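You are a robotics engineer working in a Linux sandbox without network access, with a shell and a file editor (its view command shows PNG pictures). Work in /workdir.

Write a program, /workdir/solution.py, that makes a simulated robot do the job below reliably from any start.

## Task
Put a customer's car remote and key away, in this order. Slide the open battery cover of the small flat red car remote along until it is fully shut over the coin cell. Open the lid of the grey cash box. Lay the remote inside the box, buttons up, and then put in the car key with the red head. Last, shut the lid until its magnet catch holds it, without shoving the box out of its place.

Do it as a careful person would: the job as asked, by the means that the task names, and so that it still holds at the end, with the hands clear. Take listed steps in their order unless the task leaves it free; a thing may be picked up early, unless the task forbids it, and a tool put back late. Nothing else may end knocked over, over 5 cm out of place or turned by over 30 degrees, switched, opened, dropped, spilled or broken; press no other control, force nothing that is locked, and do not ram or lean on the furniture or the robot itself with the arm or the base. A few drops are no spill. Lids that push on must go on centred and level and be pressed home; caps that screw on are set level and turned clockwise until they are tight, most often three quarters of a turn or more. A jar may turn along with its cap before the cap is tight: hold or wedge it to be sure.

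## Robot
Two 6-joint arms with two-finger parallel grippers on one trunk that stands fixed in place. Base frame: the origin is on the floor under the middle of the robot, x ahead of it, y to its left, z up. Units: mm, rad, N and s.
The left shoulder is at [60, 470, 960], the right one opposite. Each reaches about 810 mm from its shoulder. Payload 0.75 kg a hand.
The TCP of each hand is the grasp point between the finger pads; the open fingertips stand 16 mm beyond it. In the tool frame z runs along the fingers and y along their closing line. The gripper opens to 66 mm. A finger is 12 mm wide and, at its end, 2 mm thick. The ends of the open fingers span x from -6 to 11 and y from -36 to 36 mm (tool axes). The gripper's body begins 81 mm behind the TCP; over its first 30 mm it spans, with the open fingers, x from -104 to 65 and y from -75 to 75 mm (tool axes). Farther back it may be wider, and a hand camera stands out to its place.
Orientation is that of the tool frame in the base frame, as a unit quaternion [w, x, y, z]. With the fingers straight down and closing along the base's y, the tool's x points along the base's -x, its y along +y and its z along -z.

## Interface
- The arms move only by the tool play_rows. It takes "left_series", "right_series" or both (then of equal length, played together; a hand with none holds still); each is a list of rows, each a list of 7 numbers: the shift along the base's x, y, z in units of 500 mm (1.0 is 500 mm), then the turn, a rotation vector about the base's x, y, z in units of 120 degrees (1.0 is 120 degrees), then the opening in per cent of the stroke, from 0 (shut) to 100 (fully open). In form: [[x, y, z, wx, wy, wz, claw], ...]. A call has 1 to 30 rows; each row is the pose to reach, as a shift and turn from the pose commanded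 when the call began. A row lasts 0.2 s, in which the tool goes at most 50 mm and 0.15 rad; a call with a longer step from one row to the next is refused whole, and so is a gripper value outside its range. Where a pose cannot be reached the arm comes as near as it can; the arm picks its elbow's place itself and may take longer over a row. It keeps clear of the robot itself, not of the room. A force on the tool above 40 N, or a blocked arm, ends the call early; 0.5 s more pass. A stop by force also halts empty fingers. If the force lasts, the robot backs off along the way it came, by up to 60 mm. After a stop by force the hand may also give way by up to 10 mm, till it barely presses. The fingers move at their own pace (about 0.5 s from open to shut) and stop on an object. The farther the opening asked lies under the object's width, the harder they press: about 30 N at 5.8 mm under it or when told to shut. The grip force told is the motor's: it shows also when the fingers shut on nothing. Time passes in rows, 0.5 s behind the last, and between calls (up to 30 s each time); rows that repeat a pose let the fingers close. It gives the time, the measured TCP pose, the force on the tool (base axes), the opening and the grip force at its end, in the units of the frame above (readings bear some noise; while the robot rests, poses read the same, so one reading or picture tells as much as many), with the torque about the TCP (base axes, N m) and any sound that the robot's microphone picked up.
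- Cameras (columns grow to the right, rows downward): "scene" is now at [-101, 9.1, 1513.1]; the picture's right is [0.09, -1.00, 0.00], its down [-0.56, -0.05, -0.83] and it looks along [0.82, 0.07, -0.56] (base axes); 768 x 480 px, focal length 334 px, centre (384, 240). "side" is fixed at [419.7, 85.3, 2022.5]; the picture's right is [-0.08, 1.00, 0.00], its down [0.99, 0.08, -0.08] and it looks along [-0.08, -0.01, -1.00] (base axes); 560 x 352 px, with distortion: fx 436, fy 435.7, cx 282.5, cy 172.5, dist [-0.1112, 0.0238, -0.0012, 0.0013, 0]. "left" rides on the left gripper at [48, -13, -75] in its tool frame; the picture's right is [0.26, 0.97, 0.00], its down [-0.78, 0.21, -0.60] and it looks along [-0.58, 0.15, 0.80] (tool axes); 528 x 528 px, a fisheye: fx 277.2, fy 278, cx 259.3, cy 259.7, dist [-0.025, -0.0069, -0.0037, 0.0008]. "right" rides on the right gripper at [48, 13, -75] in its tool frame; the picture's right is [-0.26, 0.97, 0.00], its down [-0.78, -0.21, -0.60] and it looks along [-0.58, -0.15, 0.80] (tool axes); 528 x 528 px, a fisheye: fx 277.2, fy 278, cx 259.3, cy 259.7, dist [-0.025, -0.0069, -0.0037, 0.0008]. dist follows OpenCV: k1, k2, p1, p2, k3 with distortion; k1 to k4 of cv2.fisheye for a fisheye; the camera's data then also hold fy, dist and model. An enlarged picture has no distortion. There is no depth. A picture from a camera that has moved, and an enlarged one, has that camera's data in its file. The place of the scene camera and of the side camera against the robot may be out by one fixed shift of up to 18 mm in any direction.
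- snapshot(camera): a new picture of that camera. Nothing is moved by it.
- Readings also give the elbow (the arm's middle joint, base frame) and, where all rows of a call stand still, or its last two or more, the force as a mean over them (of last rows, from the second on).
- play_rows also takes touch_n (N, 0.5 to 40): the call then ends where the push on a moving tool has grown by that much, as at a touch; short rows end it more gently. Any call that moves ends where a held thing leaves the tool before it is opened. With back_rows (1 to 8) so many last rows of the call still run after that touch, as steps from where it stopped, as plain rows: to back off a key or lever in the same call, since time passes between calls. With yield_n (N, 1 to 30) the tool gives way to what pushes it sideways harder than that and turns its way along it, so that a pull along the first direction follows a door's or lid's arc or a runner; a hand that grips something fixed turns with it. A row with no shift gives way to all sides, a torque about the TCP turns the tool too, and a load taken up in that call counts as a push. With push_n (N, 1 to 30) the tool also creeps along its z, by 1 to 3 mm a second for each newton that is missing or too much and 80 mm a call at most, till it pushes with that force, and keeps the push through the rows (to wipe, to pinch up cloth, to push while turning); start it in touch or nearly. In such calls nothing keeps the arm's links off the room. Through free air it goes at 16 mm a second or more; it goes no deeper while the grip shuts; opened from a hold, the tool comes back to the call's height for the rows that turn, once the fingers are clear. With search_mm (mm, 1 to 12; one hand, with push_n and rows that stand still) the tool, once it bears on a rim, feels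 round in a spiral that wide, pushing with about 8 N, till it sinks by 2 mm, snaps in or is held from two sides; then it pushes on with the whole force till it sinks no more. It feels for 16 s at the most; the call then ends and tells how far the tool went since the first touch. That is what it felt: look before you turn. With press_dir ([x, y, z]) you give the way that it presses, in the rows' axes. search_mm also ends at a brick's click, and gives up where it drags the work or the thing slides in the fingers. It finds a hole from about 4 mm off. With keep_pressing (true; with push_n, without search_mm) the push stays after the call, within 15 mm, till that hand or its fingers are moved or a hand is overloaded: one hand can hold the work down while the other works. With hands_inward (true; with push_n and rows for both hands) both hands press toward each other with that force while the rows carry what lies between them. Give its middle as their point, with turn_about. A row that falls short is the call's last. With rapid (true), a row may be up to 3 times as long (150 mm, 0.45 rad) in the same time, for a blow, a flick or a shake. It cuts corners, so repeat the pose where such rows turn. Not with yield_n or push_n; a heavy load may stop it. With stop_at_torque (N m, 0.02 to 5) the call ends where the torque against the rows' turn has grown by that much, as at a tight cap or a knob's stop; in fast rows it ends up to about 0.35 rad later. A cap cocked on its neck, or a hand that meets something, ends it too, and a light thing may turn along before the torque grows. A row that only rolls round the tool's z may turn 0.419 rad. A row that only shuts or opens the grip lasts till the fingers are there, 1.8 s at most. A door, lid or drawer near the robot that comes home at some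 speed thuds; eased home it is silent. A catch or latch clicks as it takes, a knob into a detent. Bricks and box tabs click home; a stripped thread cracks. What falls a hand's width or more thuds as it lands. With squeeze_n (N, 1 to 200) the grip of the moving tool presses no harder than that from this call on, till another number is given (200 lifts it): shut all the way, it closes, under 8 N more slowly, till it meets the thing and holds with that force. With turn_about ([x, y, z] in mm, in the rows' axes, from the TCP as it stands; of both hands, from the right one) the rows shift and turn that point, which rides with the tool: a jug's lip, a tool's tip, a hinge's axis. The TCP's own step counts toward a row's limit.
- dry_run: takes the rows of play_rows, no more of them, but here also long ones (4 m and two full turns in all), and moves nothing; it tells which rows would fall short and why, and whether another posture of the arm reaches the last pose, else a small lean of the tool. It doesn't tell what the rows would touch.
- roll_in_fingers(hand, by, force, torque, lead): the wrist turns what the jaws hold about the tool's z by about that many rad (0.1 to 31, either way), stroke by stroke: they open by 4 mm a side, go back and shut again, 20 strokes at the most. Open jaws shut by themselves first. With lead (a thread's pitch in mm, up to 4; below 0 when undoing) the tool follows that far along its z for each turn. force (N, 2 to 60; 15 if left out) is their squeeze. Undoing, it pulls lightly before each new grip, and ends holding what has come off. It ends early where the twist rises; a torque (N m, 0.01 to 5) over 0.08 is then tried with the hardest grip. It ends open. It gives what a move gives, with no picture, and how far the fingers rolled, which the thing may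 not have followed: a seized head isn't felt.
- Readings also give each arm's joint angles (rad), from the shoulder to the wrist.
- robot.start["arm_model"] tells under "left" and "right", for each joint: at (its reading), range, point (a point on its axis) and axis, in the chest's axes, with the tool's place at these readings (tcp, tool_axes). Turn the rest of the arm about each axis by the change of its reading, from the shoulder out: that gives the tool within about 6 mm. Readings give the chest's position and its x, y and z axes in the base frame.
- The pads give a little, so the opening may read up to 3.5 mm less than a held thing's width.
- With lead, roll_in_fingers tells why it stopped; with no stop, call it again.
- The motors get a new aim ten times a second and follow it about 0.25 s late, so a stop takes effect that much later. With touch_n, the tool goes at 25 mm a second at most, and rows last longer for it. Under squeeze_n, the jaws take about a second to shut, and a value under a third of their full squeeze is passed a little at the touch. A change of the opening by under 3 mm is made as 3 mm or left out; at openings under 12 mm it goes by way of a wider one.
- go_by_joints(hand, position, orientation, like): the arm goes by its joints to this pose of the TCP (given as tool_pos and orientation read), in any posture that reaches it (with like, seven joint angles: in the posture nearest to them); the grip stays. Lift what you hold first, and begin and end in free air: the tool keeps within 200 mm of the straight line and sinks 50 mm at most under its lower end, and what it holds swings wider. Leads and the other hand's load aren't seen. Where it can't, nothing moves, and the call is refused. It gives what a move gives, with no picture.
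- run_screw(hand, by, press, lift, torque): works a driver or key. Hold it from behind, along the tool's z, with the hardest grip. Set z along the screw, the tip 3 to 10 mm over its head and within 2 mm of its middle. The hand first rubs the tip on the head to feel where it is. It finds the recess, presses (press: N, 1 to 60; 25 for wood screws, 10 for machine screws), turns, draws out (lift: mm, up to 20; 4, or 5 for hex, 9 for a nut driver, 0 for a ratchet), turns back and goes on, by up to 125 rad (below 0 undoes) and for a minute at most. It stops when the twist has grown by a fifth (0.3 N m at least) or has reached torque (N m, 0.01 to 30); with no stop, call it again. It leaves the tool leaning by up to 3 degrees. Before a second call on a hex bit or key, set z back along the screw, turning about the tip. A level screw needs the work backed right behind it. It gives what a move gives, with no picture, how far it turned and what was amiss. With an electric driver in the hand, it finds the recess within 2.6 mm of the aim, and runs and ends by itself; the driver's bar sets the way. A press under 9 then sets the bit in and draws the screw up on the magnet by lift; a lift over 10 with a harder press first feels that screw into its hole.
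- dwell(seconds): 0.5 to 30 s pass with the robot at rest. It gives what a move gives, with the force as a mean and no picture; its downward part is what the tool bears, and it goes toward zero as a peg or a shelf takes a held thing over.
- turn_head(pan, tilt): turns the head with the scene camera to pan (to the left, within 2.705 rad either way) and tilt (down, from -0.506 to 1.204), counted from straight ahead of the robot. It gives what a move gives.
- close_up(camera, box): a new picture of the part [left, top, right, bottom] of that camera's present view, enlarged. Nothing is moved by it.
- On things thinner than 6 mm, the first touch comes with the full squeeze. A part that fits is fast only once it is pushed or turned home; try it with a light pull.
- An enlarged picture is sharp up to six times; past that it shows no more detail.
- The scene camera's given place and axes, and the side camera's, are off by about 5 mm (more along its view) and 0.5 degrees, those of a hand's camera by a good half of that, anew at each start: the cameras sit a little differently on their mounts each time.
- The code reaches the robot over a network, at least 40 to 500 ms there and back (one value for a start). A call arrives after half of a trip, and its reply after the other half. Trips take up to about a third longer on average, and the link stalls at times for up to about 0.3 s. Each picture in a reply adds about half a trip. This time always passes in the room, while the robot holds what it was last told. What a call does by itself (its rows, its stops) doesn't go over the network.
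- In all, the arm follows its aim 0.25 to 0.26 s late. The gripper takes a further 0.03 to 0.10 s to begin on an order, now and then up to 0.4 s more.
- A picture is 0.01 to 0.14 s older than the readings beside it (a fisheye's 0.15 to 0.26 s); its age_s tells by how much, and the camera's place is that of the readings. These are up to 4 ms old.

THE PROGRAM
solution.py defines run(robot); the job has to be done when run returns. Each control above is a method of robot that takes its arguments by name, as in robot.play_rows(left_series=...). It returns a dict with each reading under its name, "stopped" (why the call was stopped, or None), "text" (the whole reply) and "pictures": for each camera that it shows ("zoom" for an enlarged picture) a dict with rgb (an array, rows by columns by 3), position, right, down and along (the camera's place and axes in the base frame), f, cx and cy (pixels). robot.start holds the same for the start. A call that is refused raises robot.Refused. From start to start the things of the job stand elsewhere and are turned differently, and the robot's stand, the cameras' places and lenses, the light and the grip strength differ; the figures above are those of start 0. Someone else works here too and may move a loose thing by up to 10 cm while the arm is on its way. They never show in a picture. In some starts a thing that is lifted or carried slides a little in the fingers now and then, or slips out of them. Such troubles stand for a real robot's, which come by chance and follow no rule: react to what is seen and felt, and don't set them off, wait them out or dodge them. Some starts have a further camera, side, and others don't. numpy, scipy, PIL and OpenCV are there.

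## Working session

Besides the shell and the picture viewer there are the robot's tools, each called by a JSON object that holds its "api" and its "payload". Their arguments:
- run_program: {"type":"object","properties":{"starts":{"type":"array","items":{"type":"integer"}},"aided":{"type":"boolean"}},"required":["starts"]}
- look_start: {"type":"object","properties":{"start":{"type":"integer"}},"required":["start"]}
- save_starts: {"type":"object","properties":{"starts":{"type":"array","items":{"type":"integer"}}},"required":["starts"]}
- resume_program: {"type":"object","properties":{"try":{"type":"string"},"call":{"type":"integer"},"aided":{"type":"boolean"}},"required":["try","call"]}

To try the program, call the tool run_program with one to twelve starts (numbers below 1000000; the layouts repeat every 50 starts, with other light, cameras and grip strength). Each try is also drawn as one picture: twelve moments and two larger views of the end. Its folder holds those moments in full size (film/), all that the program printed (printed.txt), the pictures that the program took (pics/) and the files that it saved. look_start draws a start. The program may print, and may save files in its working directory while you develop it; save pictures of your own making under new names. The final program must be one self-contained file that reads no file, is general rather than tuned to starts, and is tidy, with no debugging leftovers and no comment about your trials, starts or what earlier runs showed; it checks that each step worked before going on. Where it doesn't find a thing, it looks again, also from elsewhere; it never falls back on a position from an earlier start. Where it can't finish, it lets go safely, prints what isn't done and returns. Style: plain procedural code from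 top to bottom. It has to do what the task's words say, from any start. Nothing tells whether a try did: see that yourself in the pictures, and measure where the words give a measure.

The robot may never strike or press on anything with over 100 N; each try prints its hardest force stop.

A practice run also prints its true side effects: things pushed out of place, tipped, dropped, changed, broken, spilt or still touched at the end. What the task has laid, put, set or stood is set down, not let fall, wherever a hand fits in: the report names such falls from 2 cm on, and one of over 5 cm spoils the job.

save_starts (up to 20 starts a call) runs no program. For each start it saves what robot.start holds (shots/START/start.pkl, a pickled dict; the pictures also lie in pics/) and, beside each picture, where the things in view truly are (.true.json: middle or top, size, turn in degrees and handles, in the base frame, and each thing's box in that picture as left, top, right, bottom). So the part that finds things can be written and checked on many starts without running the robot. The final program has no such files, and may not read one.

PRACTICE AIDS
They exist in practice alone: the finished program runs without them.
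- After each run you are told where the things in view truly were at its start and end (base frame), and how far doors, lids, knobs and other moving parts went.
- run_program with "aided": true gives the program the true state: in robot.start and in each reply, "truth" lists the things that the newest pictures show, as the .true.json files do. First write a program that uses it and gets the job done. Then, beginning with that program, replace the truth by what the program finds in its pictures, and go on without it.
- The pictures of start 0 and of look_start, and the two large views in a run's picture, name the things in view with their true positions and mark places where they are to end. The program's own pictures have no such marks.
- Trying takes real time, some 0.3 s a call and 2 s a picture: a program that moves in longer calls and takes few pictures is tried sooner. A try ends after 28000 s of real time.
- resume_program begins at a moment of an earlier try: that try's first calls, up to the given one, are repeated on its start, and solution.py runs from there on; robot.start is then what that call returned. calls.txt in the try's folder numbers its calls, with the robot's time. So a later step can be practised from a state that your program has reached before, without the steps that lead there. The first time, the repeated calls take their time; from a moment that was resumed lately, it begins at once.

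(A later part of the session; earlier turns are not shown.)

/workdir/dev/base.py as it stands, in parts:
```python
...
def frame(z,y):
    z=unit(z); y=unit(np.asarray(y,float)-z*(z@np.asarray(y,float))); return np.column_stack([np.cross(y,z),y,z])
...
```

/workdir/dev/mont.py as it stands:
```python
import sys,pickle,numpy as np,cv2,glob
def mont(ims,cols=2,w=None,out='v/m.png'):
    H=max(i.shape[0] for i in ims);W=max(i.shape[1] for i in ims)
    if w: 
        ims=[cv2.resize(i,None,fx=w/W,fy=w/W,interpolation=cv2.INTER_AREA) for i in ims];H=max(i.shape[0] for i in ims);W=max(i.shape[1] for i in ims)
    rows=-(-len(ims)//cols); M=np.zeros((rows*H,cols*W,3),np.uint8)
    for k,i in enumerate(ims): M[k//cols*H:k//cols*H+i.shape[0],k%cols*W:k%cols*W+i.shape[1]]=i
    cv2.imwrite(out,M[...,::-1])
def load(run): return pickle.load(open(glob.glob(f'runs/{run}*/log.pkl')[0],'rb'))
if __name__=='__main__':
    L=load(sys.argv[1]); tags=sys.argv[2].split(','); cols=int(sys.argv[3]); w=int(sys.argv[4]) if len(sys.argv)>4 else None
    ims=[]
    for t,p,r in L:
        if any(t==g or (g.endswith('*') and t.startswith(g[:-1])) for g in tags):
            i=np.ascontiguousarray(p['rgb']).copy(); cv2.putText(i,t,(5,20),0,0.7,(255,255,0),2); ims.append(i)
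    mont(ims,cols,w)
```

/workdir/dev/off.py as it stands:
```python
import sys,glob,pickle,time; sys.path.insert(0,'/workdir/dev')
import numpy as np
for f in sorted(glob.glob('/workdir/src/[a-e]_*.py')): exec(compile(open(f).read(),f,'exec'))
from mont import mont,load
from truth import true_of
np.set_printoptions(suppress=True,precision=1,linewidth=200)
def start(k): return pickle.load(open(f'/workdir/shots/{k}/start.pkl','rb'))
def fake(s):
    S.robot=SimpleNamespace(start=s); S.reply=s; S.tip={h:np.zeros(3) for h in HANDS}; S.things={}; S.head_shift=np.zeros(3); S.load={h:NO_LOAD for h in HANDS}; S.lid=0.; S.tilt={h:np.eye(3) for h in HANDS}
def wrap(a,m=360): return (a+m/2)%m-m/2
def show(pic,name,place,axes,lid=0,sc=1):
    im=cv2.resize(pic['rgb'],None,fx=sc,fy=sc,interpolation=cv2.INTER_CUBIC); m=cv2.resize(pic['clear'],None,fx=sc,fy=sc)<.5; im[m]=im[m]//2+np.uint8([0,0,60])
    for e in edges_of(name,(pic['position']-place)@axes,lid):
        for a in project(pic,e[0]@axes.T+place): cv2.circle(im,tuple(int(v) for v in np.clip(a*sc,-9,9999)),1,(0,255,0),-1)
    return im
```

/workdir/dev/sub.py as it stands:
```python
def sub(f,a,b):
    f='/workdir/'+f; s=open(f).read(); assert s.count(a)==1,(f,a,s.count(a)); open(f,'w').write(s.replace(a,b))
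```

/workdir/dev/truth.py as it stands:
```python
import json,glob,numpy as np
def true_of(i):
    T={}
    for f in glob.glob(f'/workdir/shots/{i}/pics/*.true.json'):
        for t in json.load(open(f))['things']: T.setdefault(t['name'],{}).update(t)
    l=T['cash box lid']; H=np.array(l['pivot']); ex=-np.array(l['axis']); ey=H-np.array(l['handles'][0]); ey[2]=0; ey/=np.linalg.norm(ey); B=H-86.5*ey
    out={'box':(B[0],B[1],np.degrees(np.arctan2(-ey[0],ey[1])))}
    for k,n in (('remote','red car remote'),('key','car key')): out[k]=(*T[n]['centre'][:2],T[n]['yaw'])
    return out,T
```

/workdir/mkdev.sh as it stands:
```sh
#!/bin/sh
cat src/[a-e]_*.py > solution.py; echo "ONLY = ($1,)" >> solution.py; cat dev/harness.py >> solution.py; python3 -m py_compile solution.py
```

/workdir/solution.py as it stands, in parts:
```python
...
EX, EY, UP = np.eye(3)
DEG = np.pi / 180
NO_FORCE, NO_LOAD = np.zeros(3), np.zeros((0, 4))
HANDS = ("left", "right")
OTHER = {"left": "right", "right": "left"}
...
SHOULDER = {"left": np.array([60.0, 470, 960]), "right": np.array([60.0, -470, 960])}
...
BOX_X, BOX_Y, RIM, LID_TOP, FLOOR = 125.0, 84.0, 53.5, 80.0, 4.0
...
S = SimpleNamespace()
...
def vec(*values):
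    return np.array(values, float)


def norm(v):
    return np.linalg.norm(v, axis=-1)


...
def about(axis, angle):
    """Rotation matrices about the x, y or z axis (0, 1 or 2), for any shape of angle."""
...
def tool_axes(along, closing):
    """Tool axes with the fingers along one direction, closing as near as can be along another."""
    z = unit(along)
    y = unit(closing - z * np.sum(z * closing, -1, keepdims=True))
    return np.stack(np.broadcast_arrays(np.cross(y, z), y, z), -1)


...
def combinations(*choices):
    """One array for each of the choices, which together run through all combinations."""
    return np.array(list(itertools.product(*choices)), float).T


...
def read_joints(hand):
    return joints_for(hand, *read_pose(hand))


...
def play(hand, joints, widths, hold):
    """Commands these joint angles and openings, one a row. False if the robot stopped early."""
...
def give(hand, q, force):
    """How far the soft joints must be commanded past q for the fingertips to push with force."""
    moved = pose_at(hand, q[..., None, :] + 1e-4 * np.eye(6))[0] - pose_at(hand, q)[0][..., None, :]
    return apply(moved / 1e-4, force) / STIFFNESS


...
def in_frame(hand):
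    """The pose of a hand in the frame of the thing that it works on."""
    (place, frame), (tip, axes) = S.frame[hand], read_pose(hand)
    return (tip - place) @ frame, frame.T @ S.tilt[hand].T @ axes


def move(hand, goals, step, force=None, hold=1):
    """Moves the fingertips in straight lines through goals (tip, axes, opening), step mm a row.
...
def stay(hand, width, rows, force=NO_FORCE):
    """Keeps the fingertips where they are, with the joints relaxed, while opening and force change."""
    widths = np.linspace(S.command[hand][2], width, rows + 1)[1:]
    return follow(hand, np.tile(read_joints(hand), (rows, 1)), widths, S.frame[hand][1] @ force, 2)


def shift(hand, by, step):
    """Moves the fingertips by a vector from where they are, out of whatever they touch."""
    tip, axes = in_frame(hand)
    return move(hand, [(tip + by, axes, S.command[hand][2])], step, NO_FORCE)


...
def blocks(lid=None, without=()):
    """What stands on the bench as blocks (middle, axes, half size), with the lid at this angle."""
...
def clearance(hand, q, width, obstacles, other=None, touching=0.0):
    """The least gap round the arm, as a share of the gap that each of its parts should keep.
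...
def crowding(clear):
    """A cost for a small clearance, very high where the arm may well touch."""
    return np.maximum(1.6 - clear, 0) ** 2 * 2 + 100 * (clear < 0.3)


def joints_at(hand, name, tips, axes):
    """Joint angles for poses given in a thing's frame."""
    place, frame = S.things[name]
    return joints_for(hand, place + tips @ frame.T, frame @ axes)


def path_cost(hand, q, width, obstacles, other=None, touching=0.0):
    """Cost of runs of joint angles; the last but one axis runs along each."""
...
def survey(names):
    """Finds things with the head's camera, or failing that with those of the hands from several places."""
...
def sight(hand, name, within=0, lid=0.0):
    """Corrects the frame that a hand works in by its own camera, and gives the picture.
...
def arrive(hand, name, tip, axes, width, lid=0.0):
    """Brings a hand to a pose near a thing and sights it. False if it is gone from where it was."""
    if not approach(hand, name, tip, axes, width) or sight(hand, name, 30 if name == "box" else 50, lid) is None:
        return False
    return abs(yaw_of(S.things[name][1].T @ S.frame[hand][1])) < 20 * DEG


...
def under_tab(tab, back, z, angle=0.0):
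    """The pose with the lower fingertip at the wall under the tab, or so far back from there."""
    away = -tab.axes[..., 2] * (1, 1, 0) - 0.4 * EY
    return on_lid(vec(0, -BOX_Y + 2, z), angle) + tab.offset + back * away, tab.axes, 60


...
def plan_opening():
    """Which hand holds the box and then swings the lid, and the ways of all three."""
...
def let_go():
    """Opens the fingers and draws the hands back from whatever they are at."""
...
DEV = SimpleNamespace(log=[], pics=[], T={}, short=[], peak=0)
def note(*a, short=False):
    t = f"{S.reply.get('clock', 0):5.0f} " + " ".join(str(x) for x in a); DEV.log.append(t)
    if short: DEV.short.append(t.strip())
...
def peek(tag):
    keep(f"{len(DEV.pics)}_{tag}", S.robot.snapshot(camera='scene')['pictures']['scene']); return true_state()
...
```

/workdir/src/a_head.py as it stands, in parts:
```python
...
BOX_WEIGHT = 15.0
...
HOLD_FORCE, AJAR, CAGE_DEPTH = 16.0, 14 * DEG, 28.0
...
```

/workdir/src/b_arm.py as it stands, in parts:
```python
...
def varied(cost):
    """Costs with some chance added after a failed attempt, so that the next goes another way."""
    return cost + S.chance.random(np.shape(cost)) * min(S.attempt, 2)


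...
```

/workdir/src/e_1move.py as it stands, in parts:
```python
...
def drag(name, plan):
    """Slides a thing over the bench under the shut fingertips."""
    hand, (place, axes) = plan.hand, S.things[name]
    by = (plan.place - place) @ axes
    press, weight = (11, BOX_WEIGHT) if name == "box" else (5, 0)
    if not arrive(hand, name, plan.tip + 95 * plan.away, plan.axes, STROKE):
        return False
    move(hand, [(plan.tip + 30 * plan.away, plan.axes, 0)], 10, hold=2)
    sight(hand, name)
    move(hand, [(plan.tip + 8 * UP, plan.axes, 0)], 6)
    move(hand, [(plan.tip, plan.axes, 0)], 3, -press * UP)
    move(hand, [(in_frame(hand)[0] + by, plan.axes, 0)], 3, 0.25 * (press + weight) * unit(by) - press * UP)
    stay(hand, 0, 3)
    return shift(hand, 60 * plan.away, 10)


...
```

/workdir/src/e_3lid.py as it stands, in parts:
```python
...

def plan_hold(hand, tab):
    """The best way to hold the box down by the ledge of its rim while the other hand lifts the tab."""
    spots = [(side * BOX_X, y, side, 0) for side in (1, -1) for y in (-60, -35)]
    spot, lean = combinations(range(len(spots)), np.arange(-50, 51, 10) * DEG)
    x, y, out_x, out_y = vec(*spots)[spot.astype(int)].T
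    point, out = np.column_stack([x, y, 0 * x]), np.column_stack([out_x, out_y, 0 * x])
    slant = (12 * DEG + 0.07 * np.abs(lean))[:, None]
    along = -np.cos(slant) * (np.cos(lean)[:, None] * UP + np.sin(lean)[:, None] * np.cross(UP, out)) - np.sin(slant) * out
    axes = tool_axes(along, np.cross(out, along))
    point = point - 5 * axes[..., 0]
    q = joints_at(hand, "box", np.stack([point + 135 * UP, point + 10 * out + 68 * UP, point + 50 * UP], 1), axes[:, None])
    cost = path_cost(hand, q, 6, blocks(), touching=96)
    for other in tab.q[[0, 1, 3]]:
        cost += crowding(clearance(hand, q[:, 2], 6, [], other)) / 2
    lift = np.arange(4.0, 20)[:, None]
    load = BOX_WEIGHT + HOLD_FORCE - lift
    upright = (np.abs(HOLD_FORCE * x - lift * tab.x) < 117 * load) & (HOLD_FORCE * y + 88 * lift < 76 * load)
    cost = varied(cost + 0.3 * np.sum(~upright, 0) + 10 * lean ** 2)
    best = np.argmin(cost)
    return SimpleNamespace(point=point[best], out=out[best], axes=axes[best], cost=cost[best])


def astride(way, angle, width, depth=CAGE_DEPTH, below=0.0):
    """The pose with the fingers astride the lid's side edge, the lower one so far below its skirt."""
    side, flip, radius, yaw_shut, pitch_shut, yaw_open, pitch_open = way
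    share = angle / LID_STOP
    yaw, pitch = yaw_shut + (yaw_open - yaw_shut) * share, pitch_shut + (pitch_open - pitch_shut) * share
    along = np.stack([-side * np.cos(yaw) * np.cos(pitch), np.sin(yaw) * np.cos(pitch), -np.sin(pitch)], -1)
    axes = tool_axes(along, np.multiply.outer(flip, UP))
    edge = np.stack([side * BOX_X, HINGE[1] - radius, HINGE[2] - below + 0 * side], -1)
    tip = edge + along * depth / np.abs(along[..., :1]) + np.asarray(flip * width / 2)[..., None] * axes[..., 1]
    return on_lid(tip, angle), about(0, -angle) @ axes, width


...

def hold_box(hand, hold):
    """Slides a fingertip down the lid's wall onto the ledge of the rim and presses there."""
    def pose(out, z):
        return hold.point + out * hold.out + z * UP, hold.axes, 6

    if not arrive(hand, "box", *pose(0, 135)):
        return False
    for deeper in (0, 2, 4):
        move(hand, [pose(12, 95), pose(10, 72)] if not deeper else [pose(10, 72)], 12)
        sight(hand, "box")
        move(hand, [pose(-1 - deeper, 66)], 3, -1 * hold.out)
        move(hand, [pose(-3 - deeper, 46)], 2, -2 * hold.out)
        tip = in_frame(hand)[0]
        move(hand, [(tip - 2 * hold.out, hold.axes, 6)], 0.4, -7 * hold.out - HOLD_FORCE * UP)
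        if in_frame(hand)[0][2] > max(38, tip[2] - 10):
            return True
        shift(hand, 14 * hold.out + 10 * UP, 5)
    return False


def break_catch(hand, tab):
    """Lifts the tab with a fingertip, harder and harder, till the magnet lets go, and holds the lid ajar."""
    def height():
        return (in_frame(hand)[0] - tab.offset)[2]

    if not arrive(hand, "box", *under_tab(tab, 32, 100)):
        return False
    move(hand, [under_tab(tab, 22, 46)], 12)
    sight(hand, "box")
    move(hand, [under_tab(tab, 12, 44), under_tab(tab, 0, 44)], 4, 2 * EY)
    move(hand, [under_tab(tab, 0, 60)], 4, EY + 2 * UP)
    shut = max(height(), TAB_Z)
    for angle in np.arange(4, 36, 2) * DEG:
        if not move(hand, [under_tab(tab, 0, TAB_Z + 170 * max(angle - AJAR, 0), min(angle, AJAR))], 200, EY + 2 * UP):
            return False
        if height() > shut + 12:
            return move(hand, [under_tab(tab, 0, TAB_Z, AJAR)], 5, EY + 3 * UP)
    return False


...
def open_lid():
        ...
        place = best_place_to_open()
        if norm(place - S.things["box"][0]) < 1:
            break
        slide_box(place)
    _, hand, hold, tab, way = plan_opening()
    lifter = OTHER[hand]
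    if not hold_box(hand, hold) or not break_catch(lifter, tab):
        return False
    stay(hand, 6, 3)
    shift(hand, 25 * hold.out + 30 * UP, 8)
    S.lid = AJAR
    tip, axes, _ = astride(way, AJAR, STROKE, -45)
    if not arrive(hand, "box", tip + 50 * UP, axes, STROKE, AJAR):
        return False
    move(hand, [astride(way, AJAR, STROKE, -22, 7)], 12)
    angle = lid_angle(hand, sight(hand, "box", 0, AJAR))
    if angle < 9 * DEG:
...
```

{"api": "run_program", "payload": {"starts": [4], "aided": true}}

```text
start 4: the program ran to its end; ended at 114 s after 64 calls; force stops 0; side effects: none; picture: runs/036_start4/film.png
truly, at the start (base frame, mm): red car remote battery cover middle [399.0, -168.0, 894.0], slid to 24.0 (shut 0.0, open 24.0); cash box lid middle [412.0, 14.0, 956.0], turned to -0.0 degrees (shut 0.0, open 105.0); red car remote middle [398.0, -169.0, 886.0], turned 153.0 degrees; cash box top [413.0, 16.0, 884.0], turned -20.0 degrees; car key middle [501.0, 225.0, 883.0], turned 71.0 degrees; blister pack middle [450.0, 469.0, 884.0], turned -87.0 degrees; blister pack middle [451.0, 559.0, 884.0], turned -91.0 degrees; blister pack middle [451.0, 379.0, 884.0], turned -88.0 degrees; access card middle [497.0, -422.0, 883.0], turned -91.0 degrees; access card middle [497.0, -318.0, 883.0], turned -91.0 degrees; card tray middle [530.0, -370.0, 886.0], turned -90.0 degrees; access card middle [563.0, -422.0, 883.0], turned -89.0 degrees; battery pack middle [520.0, -670.0, 906.0], turned -82.0 degrees; coin cell middle [388.0, -189.0, 890.0], turned 153.0 degrees; access card middle [563.0, -318.0, 883.0], turned -90.0 degrees; red car remote lock button middle [418.0, -152.0, 896.0], slid to -0.0 (shut 0.0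, open 2.0)
truly, at the end (base frame, mm): red car remote battery cover middle [399.0, -168.0, 894.0], slid to 24.0 (shut 0.0, open 24.0); cash box lid middle [413.0, 13.0, 956.0], turned to -0.0 degrees (shut 0.0, open 105.0); red car remote middle [398.0, -169.0, 886.0], turned 153.0 degrees; car key middle [501.0, 225.0, 883.0], turned 71.0 degrees; blister pack middle [450.0, 469.0, 884.0], turned -87.0 degrees; blister pack middle [451.0, 379.0, 884.0], turned -88.0 degrees; blister pack middle [451.0, 559.0, 884.0], turned -91.0 degrees; access card middle [497.0, -422.0, 883.0], turned -91.0 degrees; access card middle [497.0, -318.0, 883.0], turned -91.0 degrees; card tray middle [530.0, -370.0, 886.0], turned -90.0 degrees; access card middle [563.0, -422.0, 883.0], turned -89.0 degrees; coin cell middle [388.0, -189.0, 890.0], turned 153.0 degrees; battery pack middle [520.0, -670.0, 906.0], turned -82.0 degrees; access card middle [563.0, -318.0, 883.0], turned -90.0 degrees; red car remote lock button middle [418.0, -152.0, 896.0], slid to -0.0 (shut 0.0, open 2.0); red car remote unlock button middle [401.0, -143.0, 896.0], slid to -0.0 (shut 0.0, open 2.0)
truly, parts that move: red car remote battery cover slides from 0 (shut) to 24 (open) mm: 24 at the start, 24 to 24 on the way, 24 at the end; cash box lid turns from 0 (shut) to 105 (open) degrees: -0 at the start, -0 to -0 on the way, -0 at the end; red car remote lock button slides from 0 (shut) to 2 (open) mm: -0 at the start, -0 to -0 on the way, -0 at the end; red car remote unlock button slides from 0 (shut) to 2 (open) mm: -0 at the start, -0 to -0 on the way, -0 at the end; electronics bench cards drawer slides from 0 (shut) to 330 (open) mm: 0 at the start, 0 to 0 on the way, 0 at the end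; label printer print button slides from 0 (shut) to 2 (open) mm: -0 at the start, -0 to -0 on the way, -0 at the end
44 [ -0.5 -80.4  49.8] [ -1.  -83.2  37.7] 6N [ -2.7 -82.9  30.9] 5N [ -2.3 -83.   26.2] 8N; 55 [ 22.9 -82.7  47.7] [ 22.7 -82.6  38.1] 8N [ 22.6 -83.5  31.3] 4N [ 23.  -83.7  25.9] 6N; 67 [ -2.7 -81.6  49.6] [ -2.5 -83.   38.9] 5N [ -1.  -81.6  34. ] 4N [ -1.8 -82.9  26.2] 6N; 102 handle l at [-19.    0.9  85.3] w8.0 g7 F[-2  2  0]
```

```bash
cd /workdir; cat > dev/x5.py <<'E'

def firm(hand, q, force):
    lag = S.lag[hand][0]; f = S.frame[hand][1] @ force; g = give(hand, q, f)
    S.force[hand] = f
    return play(hand, (q - lag[:, 0] + np.clip(g / (0.5 * lag[:, 1] + 1e-4), -1, 1) * lag[:, 1] + g)[None], [S.command[hand][2]], 2)
def trial(slant, zc):
    survey(("box",)); p0 = vec(*DEV.T['cash box lid']['centre'])
    _, A, hold, tab, way = plan_opening(); B = OTHER[A]; out = hold.out
    lean, roll = combinations(np.arange(-50, 51, 10) * DEG, np.arange(0, 360, 90) * DEG)
    along = -np.cos(slant) * (np.cos(lean)[:, None] * UP + np.sin(lean)[:, None] * np.cross(UP, out)) - np.sin(slant) * out
    axs = tool_axes(along, np.cross(out, along)) @ about(2, roll)
    pt = vec(out[0] * BOX_X, -58, 0)
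    q = joints_at(A, 'box', np.stack([pt + 40 * out + 120 * UP, pt + zc * UP])[None] + 0 * along[:, None], axs[:, None])
    c = path_cost(A, q, 0, blocks(), touching=30) + lean ** 2 + 3 * np.abs(np.sin(roll)) + crowding(clearance(A, q[:, 1], 0, [], tab.q[2])); i = np.argmin(c); ax = axs[i]
    pt = pt + np.clip(40 * (ax[:, 0] @ out), -5, 5) * ax[:, 0]
    def pose(o, z, w=0): return pt + o * out + z * UP, ax, w
    if not arrive(A, 'box', *pose(20, 135, 30)): return
    move(A, [pose(18, 75)], 12); sight(A, 'box')
    move(A, [pose(10, zc + 4), pose(-2, zc + 2)], 3, -1 * out); qa = read_joints(A); a = in_frame(A)[0]
    if not arrive(B, "box", *under_tab(tab, 32, 100)): return
    move(B, [under_tab(tab, 22, 46)], 12); sight(B, "box")
    move(B, [under_tab(tab, 12, 44), under_tab(tab, -1, 44)], 4, 2 * EY)
    move(B, [under_tab(tab, -1, 58)], 4, 2 * EY + 2 * UP); qb = read_joints(B); b = in_frame(B)[0]
    o = [f"slant {slant / DEG:.0f} lean {lean[i] / DEG:.0f} roll {roll[i] / DEG:.0f} c{c[i]:.0f} A{a - pt} B{b - tab.offset}"]
    for k in range(7):
        firm(A, qa, -(5 + 2 * k) * out - (3 + 1.7 * k) * UP)
        firm(B, qb, 2 * EY + (6 + 2.5 * k) * UP + 0.5 * k * out); peek('lift'); l = DEV.T['cash box lid']
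        da, db = in_frame(A)[0] - a, in_frame(B)[0] - b
        o.append(f"|A{-da @ out:.0f},{da[2]:.0f} B{-db @ out:.0f},{db[2]:.0f} {norm(vec(*S.reply[A + '_contact_force'])):.0f}N {-S.reply[B + '_contact_force'][2]:.0f}N {l['now']:.1f}/{l['centre'][2] - 956:.0f}")
        if l['now'] > 3 or db[2] > 25: break
    note(*o, 'box', (vec(*l['centre']) - p0)[:2], short=True)
    stay(A, 0, 3); move(B, [under_tab(tab, 0, 48)], 3, NO_FORCE); shift(A, 20 * out, 8); let_go()
def x5():
    survey(("box", "remote", "key"))
    trial(35 * DEG, 42); trial(22 * DEG, 42)
    return True
STEPS = [('x', x5)]
E
sh mkdev.sh 0; cat dev/x5.py >> solution.py
```

```text
(no output)
```

{"api": "run_program", "payload": {"starts": [4,34], "aided": true}}

```text
start 4: the program ran to its end; ended at 178 s after 83 calls; force stops 0; side effects: none; picture: runs/037_start4/film.png
truly, at the start (base frame, mm): red car remote battery cover middle [399.0, -168.0, 894.0], slid to 24.0 (shut 0.0, open 24.0); cash box lid middle [412.0, 14.0, 956.0], turned to -0.0 degrees (shut 0.0, open 105.0); red car remote middle [398.0, -169.0, 886.0], turned 153.0 degrees; cash box top [413.0, 16.0, 884.0], turned -20.0 degrees; car key middle [501.0, 225.0, 883.0], turned 71.0 degrees; blister pack middle [450.0, 469.0, 884.0], turned -87.0 degrees; blister pack middle [451.0, 559.0, 884.0], turned -91.0 degrees; blister pack middle [451.0, 379.0, 884.0], turned -88.0 degrees; access card middle [497.0, -422.0, 883.0], turned -91.0 degrees; access card middle [497.0, -318.0, 883.0], turned -91.0 degrees; card tray middle [530.0, -370.0, 886.0], turned -90.0 degrees; access card middle [563.0, -422.0, 883.0], turned -89.0 degrees; battery pack middle [520.0, -670.0, 906.0], turned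 -82.0 degrees; coin cell middle [388.0, -189.0, 890.0], turned 153.0 degrees; access card middle [563.0, -318.0, 883.0], turned -90.0 degrees; red car remote lock button middle [418.0, -152.0, 896.0], slid to -0.0 (shut 0.0, open 2.0)
truly, at the end (base frame, mm): red car remote battery cover middle [399.0, -168.0, 894.0], slid to 24.0 (shut 0.0, open 24.0); cash box lid middle [430.0, 25.0, 956.0], turned to -0.0 degrees (shut 0.0, open 105.0); red car remote middle [398.0, -169.0, 886.0], turned 153.0 degrees; car key middle [501.0, 225.0, 883.0], turned 71.0 degrees; blister pack middle [450.0, 469.0, 884.0], turned -87.0 degrees; blister pack middle [451.0, 559.0, 884.0], turned -91.0 degrees; blister pack middle [451.0, 379.0, 884.0], turned -88.0 degrees; access card middle [497.0, -422.0, 883.0], turned -91.0 degrees; access card middle [497.0, -318.0, 883.0], turned -91.0 degrees; card tray middle [530.0, -370.0, 886.0], turned -90.0 degrees; access card middle [563.0, -422.0, 883.0], turned -89.0 degrees; battery pack middle [520.0, -670.0, 906.0], turned -82.0 degrees; coin cell middle [388.0, -189.0, 890.0], turned 153.0 degrees; access card middle [563.0, -318.0, 883.0], turned -90.0 degrees; red car remote lock button middle [418.0, -152.0, 896.0], slid to -0.0 (shut 0.0, open 2.0); red car remote unlock button middle [401.0, -143.0, 896.0], slid to -0.0 (shut 0.0, open 2.0)
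truly, parts that move: red car remote battery cover slides from 0 (shut) to 24 (open) mm: 24 at the start, 24 to 24 on the way, 24 at the end; cash box lid turns from 0 (shut) to 105 (open) degrees: -0 at the start, -0 to 0.2 on the way, -0 at the end; red car remote lock button slides from 0 (shut) to 2 (open) mm: -0 at the start, -0 to -0 on the way, -0 at the end; red car remote unlock button slides from 0 (shut) to 2 (open) mm: -0 at the start, -0 to -0 on the way, -0 at the end; electronics bench cards drawer slides from 0 (shut) to 330 (open) mm: 0 at the start, 0 to 0 on the way, 0 at the end; label printer print button slides from 0 (shut) to 2 (open) mm: -0 at the start, -0 to -0 on the way, -0 at the end
66 slant 35 lean 0 roll 0 c0 A[ 1.3 -0.1 42.9] B[ -1.3 -78.9  56.5] |A5,-4 B-1,12 3N 16N 0.2/6 |A8,-6 B-2,19 7N 17N 0.2/9 |A9,-10 B-3,26 5N 16N 0.2/12 box [10. 15.]; 143 slant 22 lean 0 roll 0 c2 A[ 2.  -0.  41.1] B[ -0.2 -78.8  57.5] |A4,-6 B1,11 5N 15N 0.2/6 |A7,-9 B0,19 6N 16N 0.2/9 |A8,-14 B-1,26 11N 19N 0.2/12 box [10. 16.]

start 34: the program ran to its end; ended at 165 s after 79 calls; force stops 0; side effects: none; picture: runs/037_start34/film.png
truly, at the start (base frame, mm): red car remote battery cover middle [421.0, -248.0, 894.0], slid to 24.0 (shut 0.0, open 24.0); cash box lid middle [456.0, -15.0, 956.0], turned to -0.0 degrees (shut 0.0, open 105.0); red car remote middle [420.0, -249.0, 886.0], turned 127.0 degrees; car key middle [426.0, 224.0, 883.0], turned -4.0 degrees; blister pack middle [451.0, 509.0, 884.0], turned -91.0 degrees; blister pack middle [450.0, 419.0, 884.0], turned -87.0 degrees; blister pack middle [451.0, 329.0, 884.0], turned -88.0 degrees; coin cell middle [402.0, -262.0, 890.0], turned 127.0 degrees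; red car remote unlock button middle [434.0, -227.0, 896.0], slid to -0.0 (shut 0.0, open 2.0); red car remote lock button middle [445.0, -242.0, 896.0], slid to -0.0 (shut 0.0, open 2.0); cash box middle [456.0, -13.0, 906.0], turned 3.0 degrees; access card middle [497.0, -368.0, 883.0], turned -91.0 degrees; key record middle [450.0, 780.0, 880.0], its own corners [[336.0, 648.0, 880.0], [545.0, 633.0, 880.0], [564.0, 912.0, 880.0], [355.0, 927.0, 880.0]], 100% lying open
truly, at the end (base frame, mm): red car remote battery cover middle [421.0, -248.0, 894.0], slid to 24.0 (shut 0.0, open 24.0); cash box lid middle [483.0, 19.0, 956.0], turned to -0.0 degrees (shut 0.0, open 105.0); red car remote middle [420.0, -249.0, 886.0], turned 127.0 degrees; car key middle [426.0, 224.0, 883.0], turned -4.0 degrees; blister pack middle [451.0, 509.0, 884.0], turned -91.0 degrees; blister pack middle [450.0, 419.0, 884.0], turned -87.0 degrees; blister pack middle [451.0, 329.0, 884.0], turned -88.0 degrees; access card middle [497.0, -472.0, 883.0], turned -91.0 degrees; access card middle [497.0, -368.0, 883.0], turned -91.0 degrees; coin cell middle [402.0, -262.0, 890.0], turned 127.0 degrees; card tray middle [530.0, -420.0, 886.0], turned -90.0 degrees; red car remote lock button middle [445.0, -242.0, 896.0], slid to -0.0 (shut 0.0, open 2.0); access card middle [563.0, -472.0, 883.0], turned -89.0 degrees; red car remote unlock button middle [434.0, -227.0, 896.0], slid to -0.0 (shut 0.0, open 2.0); access card middle [563.0, -368.0, 883.0], turned -90.0 degrees; battery pack middle [520.0, -720.0, 906.0], turned -82.0 degrees
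truly, parts that move: red car remote battery cover slides from 0 (shut) to 24 (open) mm: 24 at the start, 24 to 24 on the way, 24 at the end; cash box lid turns from 0 (shut) to 105 (open) degrees: -0 at the start, -0 to 0.5 on the way, -0 at the end; red car remote unlock button slides from 0 (shut) to 2 (open) mm: -0 at the start, -0 to -0 on the way, -0 at the end; red car remote lock button slides from 0 (shut) to 2 (open) mm: -0 at the start, -0 to -0 on the way, -0 at the end; label printer print button slides from 0 (shut) to 2 (open) mm: -0 at the start, -0 to -0 on the way, -0 at the end; electronics bench cards drawer slides from 0 (shut) to 330 (open) mm: 0 at the start, 0 to 0 on the way, 0 at the end; label printer lid turns from 0 (shut) to 100 (open) degrees: -0 at the start, -0 to -0 on the way, -0 at the end; heat sealer arm turns from 0 (shut) to 28 (open) degrees: -0 at the start, -0 to -0 on the way, -0 at the end
66 slant 35 lean -30 roll 0 c1 A[ 0.7 -1.  44.3] B[ -4.4 -78.6  54. ] |A8,-11 B-3,7 5N 16N 0.1/3 |A11,-17 B-5,15 5N 13N 0.2/7 |A18,-22 B-7,36 6N 9N -0.0/0 box [15. 15.]; 131 HEARD click; 134 slant 22 lean -10 roll 0 c9 A[ 0.   0.4 43.7] B[ -4.3 -73.6  55.4] |A7,-12 B-2,13 17N 15N 0.5/7 |A12,-17 B-5,36 7N 8N -0.0/0 box [ 8. 18.]
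```

```bash
cd /workdir; for r in 7 26 36 43; do grep -B4 "hold_box" runs/031_start$r/log.txt | grep move | cut -c1-100; done; cat > dev/x6.py <<'E'

def catch(A, slant, lean, roll, w):
    survey(("box",)); p0 = vec(*DEV.T['cash box lid']['centre'])
    side = np.sign((SHOULDER[A] - S.things['box'][0]) @ S.things['box'][1][:, 0]); out = side * EX
    best = None
    for l in (lean, -lean):
        along = -np.cos(slant) * (np.cos(l) * UP + np.sin(l) * np.cross(UP, out)) - np.sin(slant) * out
        ax = tool_axes(along, np.cross(out, along)) @ about(2, roll)
        pt = vec(side * BOX_X, -50, 0) + np.clip(40 * (ax[:, 0] @ out), -5, 5) * ax[:, 0]
        q = joints_at(A, 'box', np.stack([pt + 135 * UP, pt + 50 * UP])[None], ax[None, None]); c = path_cost(A, q, 6, blocks(), touching=96)[0]
        if best is None or c < best[0]: best = (c, l, ax, pt)
    c, l, ax, pt = best
    tag = f"{A[0]} s{slant / DEG:.0f} l{l / DEG:.0f} r{roll / DEG:.0f} w{w}"
    if c > 30: note(tag, 'unreachable', short=True); return
    def pose(o, z): return pt + o * out + z * UP, ax, w
    if not arrive(A, "box", *pose(0, 135)): return
    move(A, [pose(12, 95), pose(10, 72)], 12); sight(A, "box")
    move(A, [pose(-1, 66)], 3, -1 * out); o = [in_frame(A)[0] - pt]
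    move(A, [pose(-4, 46)], 2, -2 * out); tip = in_frame(A)[0]; o.append(tip - pt)
    move(A, [(tip - 2 * out, ax, w)], 0.4, -7 * out - 16 * UP); o.append(in_frame(A)[0] - pt)
    F = S.reply[A + '_contact_force'][2]; peek('held')
    note(tag, *[f"{-v @ out:.0f},{v[2]:.0f}" for v in o], f"{F:.0f}N box {norm((vec(*DEV.T['cash box lid']['centre']) - p0)[:2]):.0f}", short=True)
    stay(A, w, 3); shift(A, 20 * out + 10 * UP, 8); shift(A, 70 * UP, 20)
def x6():
    for s, l, r, w in TRIALS:
        for A in HANDS: catch(A, s * DEG, l * DEG, r * DEG, w)
    return True
TRIALS = [(12, 0, 0, 6), (22, 0, 0, 6), (32, 0, 0, 6), (14, 20, 0, 6), (24, 20, 0, 6), (16, 35, 0, 6), (26, 35, 0, 6), (12, 0, 0, 0), (22, 0, 180, 6)]
STEPS = [('x', x6)]
E
sh mkdev.sh 0; cat dev/x6.py >> solution.py
```

```text
   32  move r at [127.5 -58.1  62.1] w6.0 g0 F[18 -8 -3] e [-1.4  1.9 -2.9]
   34  move r at [123.5 -57.2  48.8] w5.8 g0 F[-7  5 18] e [-3.4  2.8  3.8]
   36  move r at [118.6 -56.1  48.6] w5.9 g0 F[ 23 -10  20] e [-2.9  1.1 -0.1]
   37  move r at [128.2 -32.7  60.6] w5.9 g0 F[17 -6 -2] e [-0.7  2.3 -4.3]
   40  move r at [122.9 -31.2  49.7] w5.9 g0 F[-4  4 18] e [-4.   3.8  4.7]
   42  move r at [116.7 -30.3  49.6] w5.7 g0 F[24 -6 19] e [-4.2  0.9 -0. ]
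   36  move r at [129.6 -38.2  63.4] w5.9 g0 F[9 7 1] e [ 0.8 -3.  -1.5]
   38  move r at [125.7 -40.4  50.4] w5.6 g0 F[ 2 -2 11] e [-1.1 -5.2  5.5]
   40  move r at [124.7 -41.   49.6] w5.2 g0 F[21 13 21] e [ 0.9 -0.6 -0.8]
   50  move l at [-128.   -60.    61.2] w6.5 g0 F[-21   5  -3] e [-1.1 -0.2 -3.7]
   53  move l at [-124.   -62.    45.4] w6.8 g0 F[ 5 -2 13] e [ 0.9 -2.2  0.5]
   55  move l at [-119.7  -63.7   45.5] w7.2 g2 F[-23   4  21] e [ 2.3 -1.7  0.1]
```

{"api": "run_program", "payload": {"starts": [7], "aided": true}}

```text
start 7: the program ran to its end; ended at 465 s after 262 calls; force stops 0; side effects: none; picture: runs/038_start7/film.png
truly, at the start (base frame, mm): red car remote battery cover middle [393.0, -150.0, 894.0], slid to 24.0 (shut 0.0, open 24.0); cash box lid middle [441.0, 34.0, 956.0], turned to -0.0 degrees (shut 0.0, open 105.0); red car remote middle [392.0, -149.0, 886.0], turned 70.0 degrees; car key middle [623.0, 297.0, 883.0], turned -78.0 degrees; blister pack middle [500.0, 519.0, 884.0], turned -87.0 degrees; blister pack middle [501.0, 429.0, 884.0], turned -88.0 degrees; blister pack middle [501.0, 609.0, 884.0], turned -91.0 degrees; access card middle [547.0, -372.0, 883.0], turned -91.0 degrees; battery pack middle [570.0, -620.0, 906.0], turned -82.0 degrees; red car remote lock button middle [411.0, -166.0, 896.0], slid to -0.0 (shut 0.0, open 2.0); card tray middle [580.0, -320.0, 886.0], turned -90.0 degrees; access card middle [547.0, -268.0, 883.0], turned -91.0 degrees; access card middle [613.0, -372.0, 883.0], turned -89.0 degrees; coin cell middle [371.0, -142.0, 890.0], turned 70.0 degrees; red car remote unlock button middle [418.0, -148.0, 896.0], slid to -0.0 (shut 0.0, open 2.0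); battery pack middle [560.0, -730.0, 906.0], turned -95.0 degrees
truly, at the end (base frame, mm): red car remote battery cover middle [393.0, -150.0, 894.0], slid to 24.0 (shut 0.0, open 24.0); cash box lid middle [447.0, 40.0, 956.0], turned to -0.0 degrees (shut 0.0, open 105.0); red car remote middle [392.0, -149.0, 886.0], turned 70.0 degrees; car key middle [623.0, 297.0, 883.0], turned -78.0 degrees; blister pack middle [500.0, 519.0, 884.0], turned -87.0 degrees; blister pack middle [501.0, 429.0, 884.0], turned -88.0 degrees; blister pack middle [501.0, 609.0, 884.0], turned -91.0 degrees; access card middle [547.0, -372.0, 883.0], turned -91.0 degrees; battery pack middle [570.0, -620.0, 906.0], turned -82.0 degrees; red car remote lock button middle [411.0, -166.0, 896.0], slid to -0.0 (shut 0.0, open 2.0); card tray middle [580.0, -320.0, 886.0], turned -90.0 degrees; access card middle [547.0, -268.0, 883.0], turned -91.0 degrees; access card middle [613.0, -372.0, 883.0], turned -89.0 degrees; coin cell middle [371.0, -142.0, 890.0], turned 70.0 degrees; red car remote unlock button middle [418.0, -148.0, 896.0], slid to -0.0 (shut 0.0, open 2.0); battery pack middle [560.0, -730.0, 906.0], turned -95.0 degrees
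truly, parts that move: red car remote battery cover slides from 0 (shut) to 24 (open) mm: 24 at the start, 24 to 24 on the way, 24 at the end; cash box lid turns from 0 (shut) to 105 (open) degrees: -0 at the start, -0 to -0 on the way, -0 at the end; red car remote lock button slides from 0 (shut) to 2 (open) mm: -0 at the start, -0 to -0 on the way, -0 at the end; red car remote unlock button slides from 0 (shut) to 2 (open) mm: -0 at the start, -0 to -0 on the way, -0 at the end; electronics bench cards drawer slides from 0 (shut) to 330 (open) mm: 0 at the start, 0 to 0 on the way, 0 at the end; label printer print button slides from 0 (shut) to 2 (open) mm: -0 at the start, -0 to -0 on the way, -0 at the end
35 l s12 l0 r0 w6 2,66 4,47 9,26 8N box 9; 60 r s12 l0 r0 w6 2,66 8,49 13,49 18N box 14; 85 l s22 l0 r0 w6 -1,67 5,55 5,54 19N box 10; 110 r s22 l0 r0 w6 2,64 6,48 7,47 20N box 8; 134 l s32 l0 r0 w6 0,66 5,57 5,56 20N box 6; 159 r s32 l0 r0 w6 0,65 5,49 5,48 20N box 6; 183 l s14 l20 r0 w6 -0,67 4,57 7,28 3N box 7; 208 r s14 l-20 r0 w6 2,66 8,49 10,18 1N box 11; 233 l s24 l20 r0 w6 1,66 5,60 11,29 4N box 6; 257 r s24 l20 r0 w6 0,67 5,50 2,20 2N box 5; 282 l s16 l35 r0 w6 -4,63 2,45 4,13 4N box 7; 307 r s16 l35 r0 w6 -1,65 3,45 4,17 7N box 7; 331 l s26 l35 r0 w6 1,67 4,45 10,12 4N box 4; 356 r s26 l35 r0 w6 1,67 6,49 2,17 1N box 0; 380 l s12 l0 r0 w0 0,69 4,56 5,56 19N box 4; 404 r s12 l0 r0 w0 1,65 8,52 8,52 21N box 8; 431 l s22 l0 r180 w6 1,69 6,55 6,54 20N box 6; 456 r s22 l0 r180 w6 3,66 7,52 8,52 21N box 5
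```

```bash
cd /workdir; python3 - <<'E'
exec(open('dev/sub.py').read())
sub('dev/x6.py','''        ax = tool_axes(along, np.cross(out, along)) @ about(2, roll)
        pt = vec(side * BOX_X, -50, 0) + np.clip(40 * (ax[:, 0] @ out), -5, 5) * ax[:, 0]
''','''        ax = max((tool_axes(along, np.cross(out, along)) @ about(2, r) for r in (roll, -roll)), key=lambda a: a[2, 1] * (a[:, 1] @ out))
        pt = vec(side * BOX_X, -50, 0) + np.clip(40 * (ax[:, 0] @ out), -5, 5) * ax[:, 0] + np.clip(20 * (ax[:, 1] @ out), -2, 2) * ax[:, 1]
''')
s=open('dev/x6.py').read(); import re
s=re.sub(r"TRIALS = .*","TRIALS = [(30, 20, 15, 0), (30, 35, 15, 0), (24, 20, 12, 0), (36, 35, 25, 0), (28, 10, 10, 0), (40, 0, 0, 0), (28, 0, 0, 0), (28, 0, 10, 0), (30, 20, 25, 0)]",s); open('dev/x6.py','w').write(s)
E
sh mkdev.sh 0; cat dev/x6.py >> solution.py
```

```text
(no output)
```

{"api": "run_program", "payload": {"starts": [7], "aided": true}}

```text
start 7: the program ran to its end; ended at 455 s after 262 calls; force stops 0; side effects: none; picture: runs/039_start7/film.png
truly, at the start (base frame, mm): red car remote battery cover middle [393.0, -150.0, 894.0], slid to 24.0 (shut 0.0, open 24.0); cash box lid middle [441.0, 34.0, 956.0], turned to -0.0 degrees (shut 0.0, open 105.0); red car remote middle [392.0, -149.0, 886.0], turned 70.0 degrees; car key middle [623.0, 297.0, 883.0], turned -78.0 degrees; blister pack middle [500.0, 519.0, 884.0], turned -87.0 degrees; blister pack middle [501.0, 429.0, 884.0], turned -88.0 degrees; blister pack middle [501.0, 609.0, 884.0], turned -91.0 degrees; access card middle [547.0, -372.0, 883.0], turned -91.0 degrees; battery pack middle [570.0, -620.0, 906.0], turned -82.0 degrees; red car remote lock button middle [411.0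, -166.0, 896.0], slid to -0.0 (shut 0.0, open 2.0); card tray middle [580.0, -320.0, 886.0], turned -90.0 degrees; access card middle [547.0, -268.0, 883.0], turned -91.0 degrees; access card middle [613.0, -372.0, 883.0], turned -89.0 degrees; coin cell middle [371.0, -142.0, 890.0], turned 70.0 degrees; red car remote unlock button middle [418.0, -148.0, 896.0], slid to -0.0 (shut 0.0, open 2.0); battery pack middle [560.0, -730.0, 906.0], turned -95.0 degrees
truly, at the end (base frame, mm): red car remote battery cover middle [393.0, -150.0, 894.0], slid to 24.0 (shut 0.0, open 24.0); cash box lid middle [452.0, 39.0, 956.0], turned to -0.0 degrees (shut 0.0, open 105.0); red car remote middle [392.0, -149.0, 886.0], turned 70.0 degrees; car key middle [623.0, 297.0, 883.0], turned -78.0 degrees; blister pack middle [500.0, 519.0, 884.0], turned -87.0 degrees; blister pack middle [501.0, 429.0, 884.0], turned -88.0 degrees; blister pack middle [501.0, 609.0, 884.0], turned -91.0 degrees; access card middle [547.0, -372.0, 883.0], turned -91.0 degrees; battery pack middle [570.0, -620.0, 906.0], turned -82.0 degrees; red car remote lock button middle [411.0, -166.0, 896.0], slid to -0.0 (shut 0.0, open 2.0); card tray middle [580.0, -320.0, 886.0], turned -90.0 degrees; access card middle [547.0, -268.0, 883.0], turned -91.0 degrees; coin cell middle [371.0, -142.0, 890.0], turned 70.0 degrees; access card middle [613.0, -372.0, 883.0], turned -89.0 degrees; red car remote unlock button middle [418.0, -148.0, 896.0], slid to -0.0 (shut 0.0, open 2.0)
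truly, parts that move: red car remote battery cover slides from 0 (shut) to 24 (open) mm: 24 at the start, 24 to 24 on the way, 24 at the end; cash box lid turns from 0 (shut) to 105 (open) degrees: -0 at the start, -0 to -0 on the way, -0 at the end; red car remote lock button slides from 0 (shut) to 2 (open) mm: -0 at the start, -0 to -0 on the way, -0 at the end; red car remote unlock button slides from 0 (shut) to 2 (open) mm: -0 at the start, -0 to -0 on the way, -0 at the end; electronics bench cards drawer slides from 0 (shut) to 330 (open) mm: 0 at the start, 0 to 0 on the way, 0 at the end; label printer print button slides from 0 (shut) to 2 (open) mm: -0 at the start, -0 to -0 on the way, -0 at the end
34 l s30 l20 r15 w0 2,67 4,54 6,53 20N box 5; 58 r s30 l20 r15 w0 3,66 6,47 10,47 20N box 9; 83 l s30 l35 r15 w0 2,67 4,58 8,58 21N box 5; 107 r s30 l35 r15 w0 1,64 5,47 10,46 25N box 8; 131 l s24 l20 r12 w0 0,67 4,56 5,56 18N box 5; 155 r s24 l20 r12 w0 2,68 5,48 7,45 20N box 7; 180 l s36 l35 r25 w0 1,64 5,53 6,52 18N box 5; 206 r s36 l35 r25 w0 2,65 5,46 8,46 25N box 7; 229 l s28 l10 r10 w0 1,67 5,56 5,56 19N box 5; 254 r s28 l10 r10 w0 1,66 4,48 5,48 20N box 4; 277 l s40 l0 r0 w0 -3,64 3,55 6,23 0N box 12; 301 r s40 l0 r0 w0 2,66 5,49 6,49 23N box 5; 325 l s28 l0 r0 w0 -0,64 6,58 6,57 21N box 6; 349 r s28 l0 r0 w0 2,66 4,47 4,46 19N box 5; 373 l s28 l0 r10 w0 1,66 7,56 7,56 21N box 7; 398 r s28 l0 r10 w0 1,64 7,49 8,49 22N box 7; 422 l s30 l20 r25 w0 -0,65 4,55 8,25 2N box 5; 445 r s30 l20 r25 w0 2,66 6,48 3,15 0N box 6
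```

```bash
cd /workdir; python3 - <<'E'
exec(open('dev/sub.py').read())
s=open('src/e_3lid.py').read()
a=s.index('def plan_hold'); b=s.index('def astride')
s=s[:a]+'''def plan_hold(hand, tab):
    """The best way to hold the box down while the other hand lifts the tab.

    The shut fingers slant toward an end wall, rolled so that one corner of their tip can catch in the seam.
    """
    side, y, lean, flip = combinations((1, -1), (-60, -35), np.arange(-40, 41, 10) * DEG, (1, -1))
    out, slant = side[:, None] * EX, 29 * DEG
    along = -np.cos(slant) * (np.cos(lean)[:, None] * UP + np.sin(lean)[:, None] * np.cross(UP, out)) - np.sin(slant) * out
    axes = tool_axes(along, flip[:, None] * np.cross(out, along)) @ about(2, np.sign(lean) * 12 * DEG)
    point = BOX_X * out + y[:, None] * EY - 5 * flip[:, None] * axes[..., 0]
    q = joints_at(hand, "box", np.stack([point + 135 * UP, point + 10 * out + 68 * UP, point + 50 * UP], 1), axes[:, None])
    cost = path_cost(hand, q, 0, blocks(), touching=96)
    for other in tab.q[[0, 1, 3]]:
        cost += crowding(clearance(hand, q[:, 2], 0, [], other)) / 2
    lift = np.arange(4.0, 20)[:, None]
    load = BOX_WEIGHT + HOLD_FORCE - lift
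    upright = (np.abs(HOLD_FORCE * BOX_X * side - lift * tab.x) < 117 * load) & (HOLD_FORCE * y + 88 * lift < 76 * load)
    cost = varied(cost + 0.3 * np.sum(~upright, 0) + 3 * lean ** 2 + 2 * (flip < 0))
    best = np.argmin(cost)
    return SimpleNamespace(point=point[best], out=out[best], axes=axes[best], cost=cost[best])


'''+s[b:]
a=s.index('def hold_box'); b=s.index('def break_catch')
s=s[:a]+'''def hold_box(hand, hold):
    """Slides a fingertip down the lid's wall till it catches in the seam, and presses on the rim there."""
    def pose(out, z):
        return hold.point + out * hold.out + z * UP, hold.axes, 0

    if not arrive(hand, "box", *pose(0, 135)):
        return False
    move(hand, [pose(12, 95)], 12)
    for deeper in (0, 2, 4):
        move(hand, [pose(10, 72)], 12)
        sight(hand, "box")
        move(hand, [pose(-1 - deeper, 67)], 3, -1 * hold.out)
        move(hand, [pose(-4 - deeper, 45)], 2, -2 * hold.out)
        tip = in_frame(hand)[0]
        move(hand, [(tip - 2 * hold.out, hold.axes, 0)], 0.4, -7 * hold.out - HOLD_FORCE * UP)
        if in_frame(hand)[0][2] > tip[2] - 10:
            return True
        shift(hand, 14 * hold.out + 10 * UP, 5)
    return False


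'''+s[b:]
s=s.replace("stay(hand, 6, 3)","stay(hand, 0, 3)")
open('src/e_3lid.py','w').write(s)
E
cat > /tmp/c.py <<'E'
exec(open('/workdir/dev/off.py').read())
for side in (1,-1):
  for flip in (1,-1):
    for lean in (20*DEG,-20*DEG):
        out=side*EX; slant=29*DEG
        along = -np.cos(slant) * (np.cos(lean) * UP + np.sin(lean) * np.cross(UP, out)) - np.sin(slant) * out
        ax=tool_axes(along, flip*np.cross(out, along)) @ about(2, np.sign(lean) * 12 * DEG)
        print(side,flip,round(lean,2),round(ax[2,1]*(ax[:,1]@out),3), round(ax[:,0]@out*flip,2))
E
python3 /tmp/c.py
```

```text
1 1 0.35 -0.078 -0.86
1 1 -0.35 -0.078 -0.86
1 -1 0.35 -0.078 -0.86
1 -1 -0.35 -0.078 -0.86
-1 1 0.35 -0.078 -0.86
-1 1 -0.35 -0.078 -0.86
-1 -1 0.35 -0.078 -0.86
-1 -1 -0.35 -0.078 -0.86
```

```bash
cd /workdir; sed -i 's/@ about(2, np.sign(lean) \* 12 \* DEG)/@ about(2, -np.sign(lean) * 12 * DEG)/' src/e_3lid.py; sh mkdev.sh 1,4
```

```text
(no output)
```

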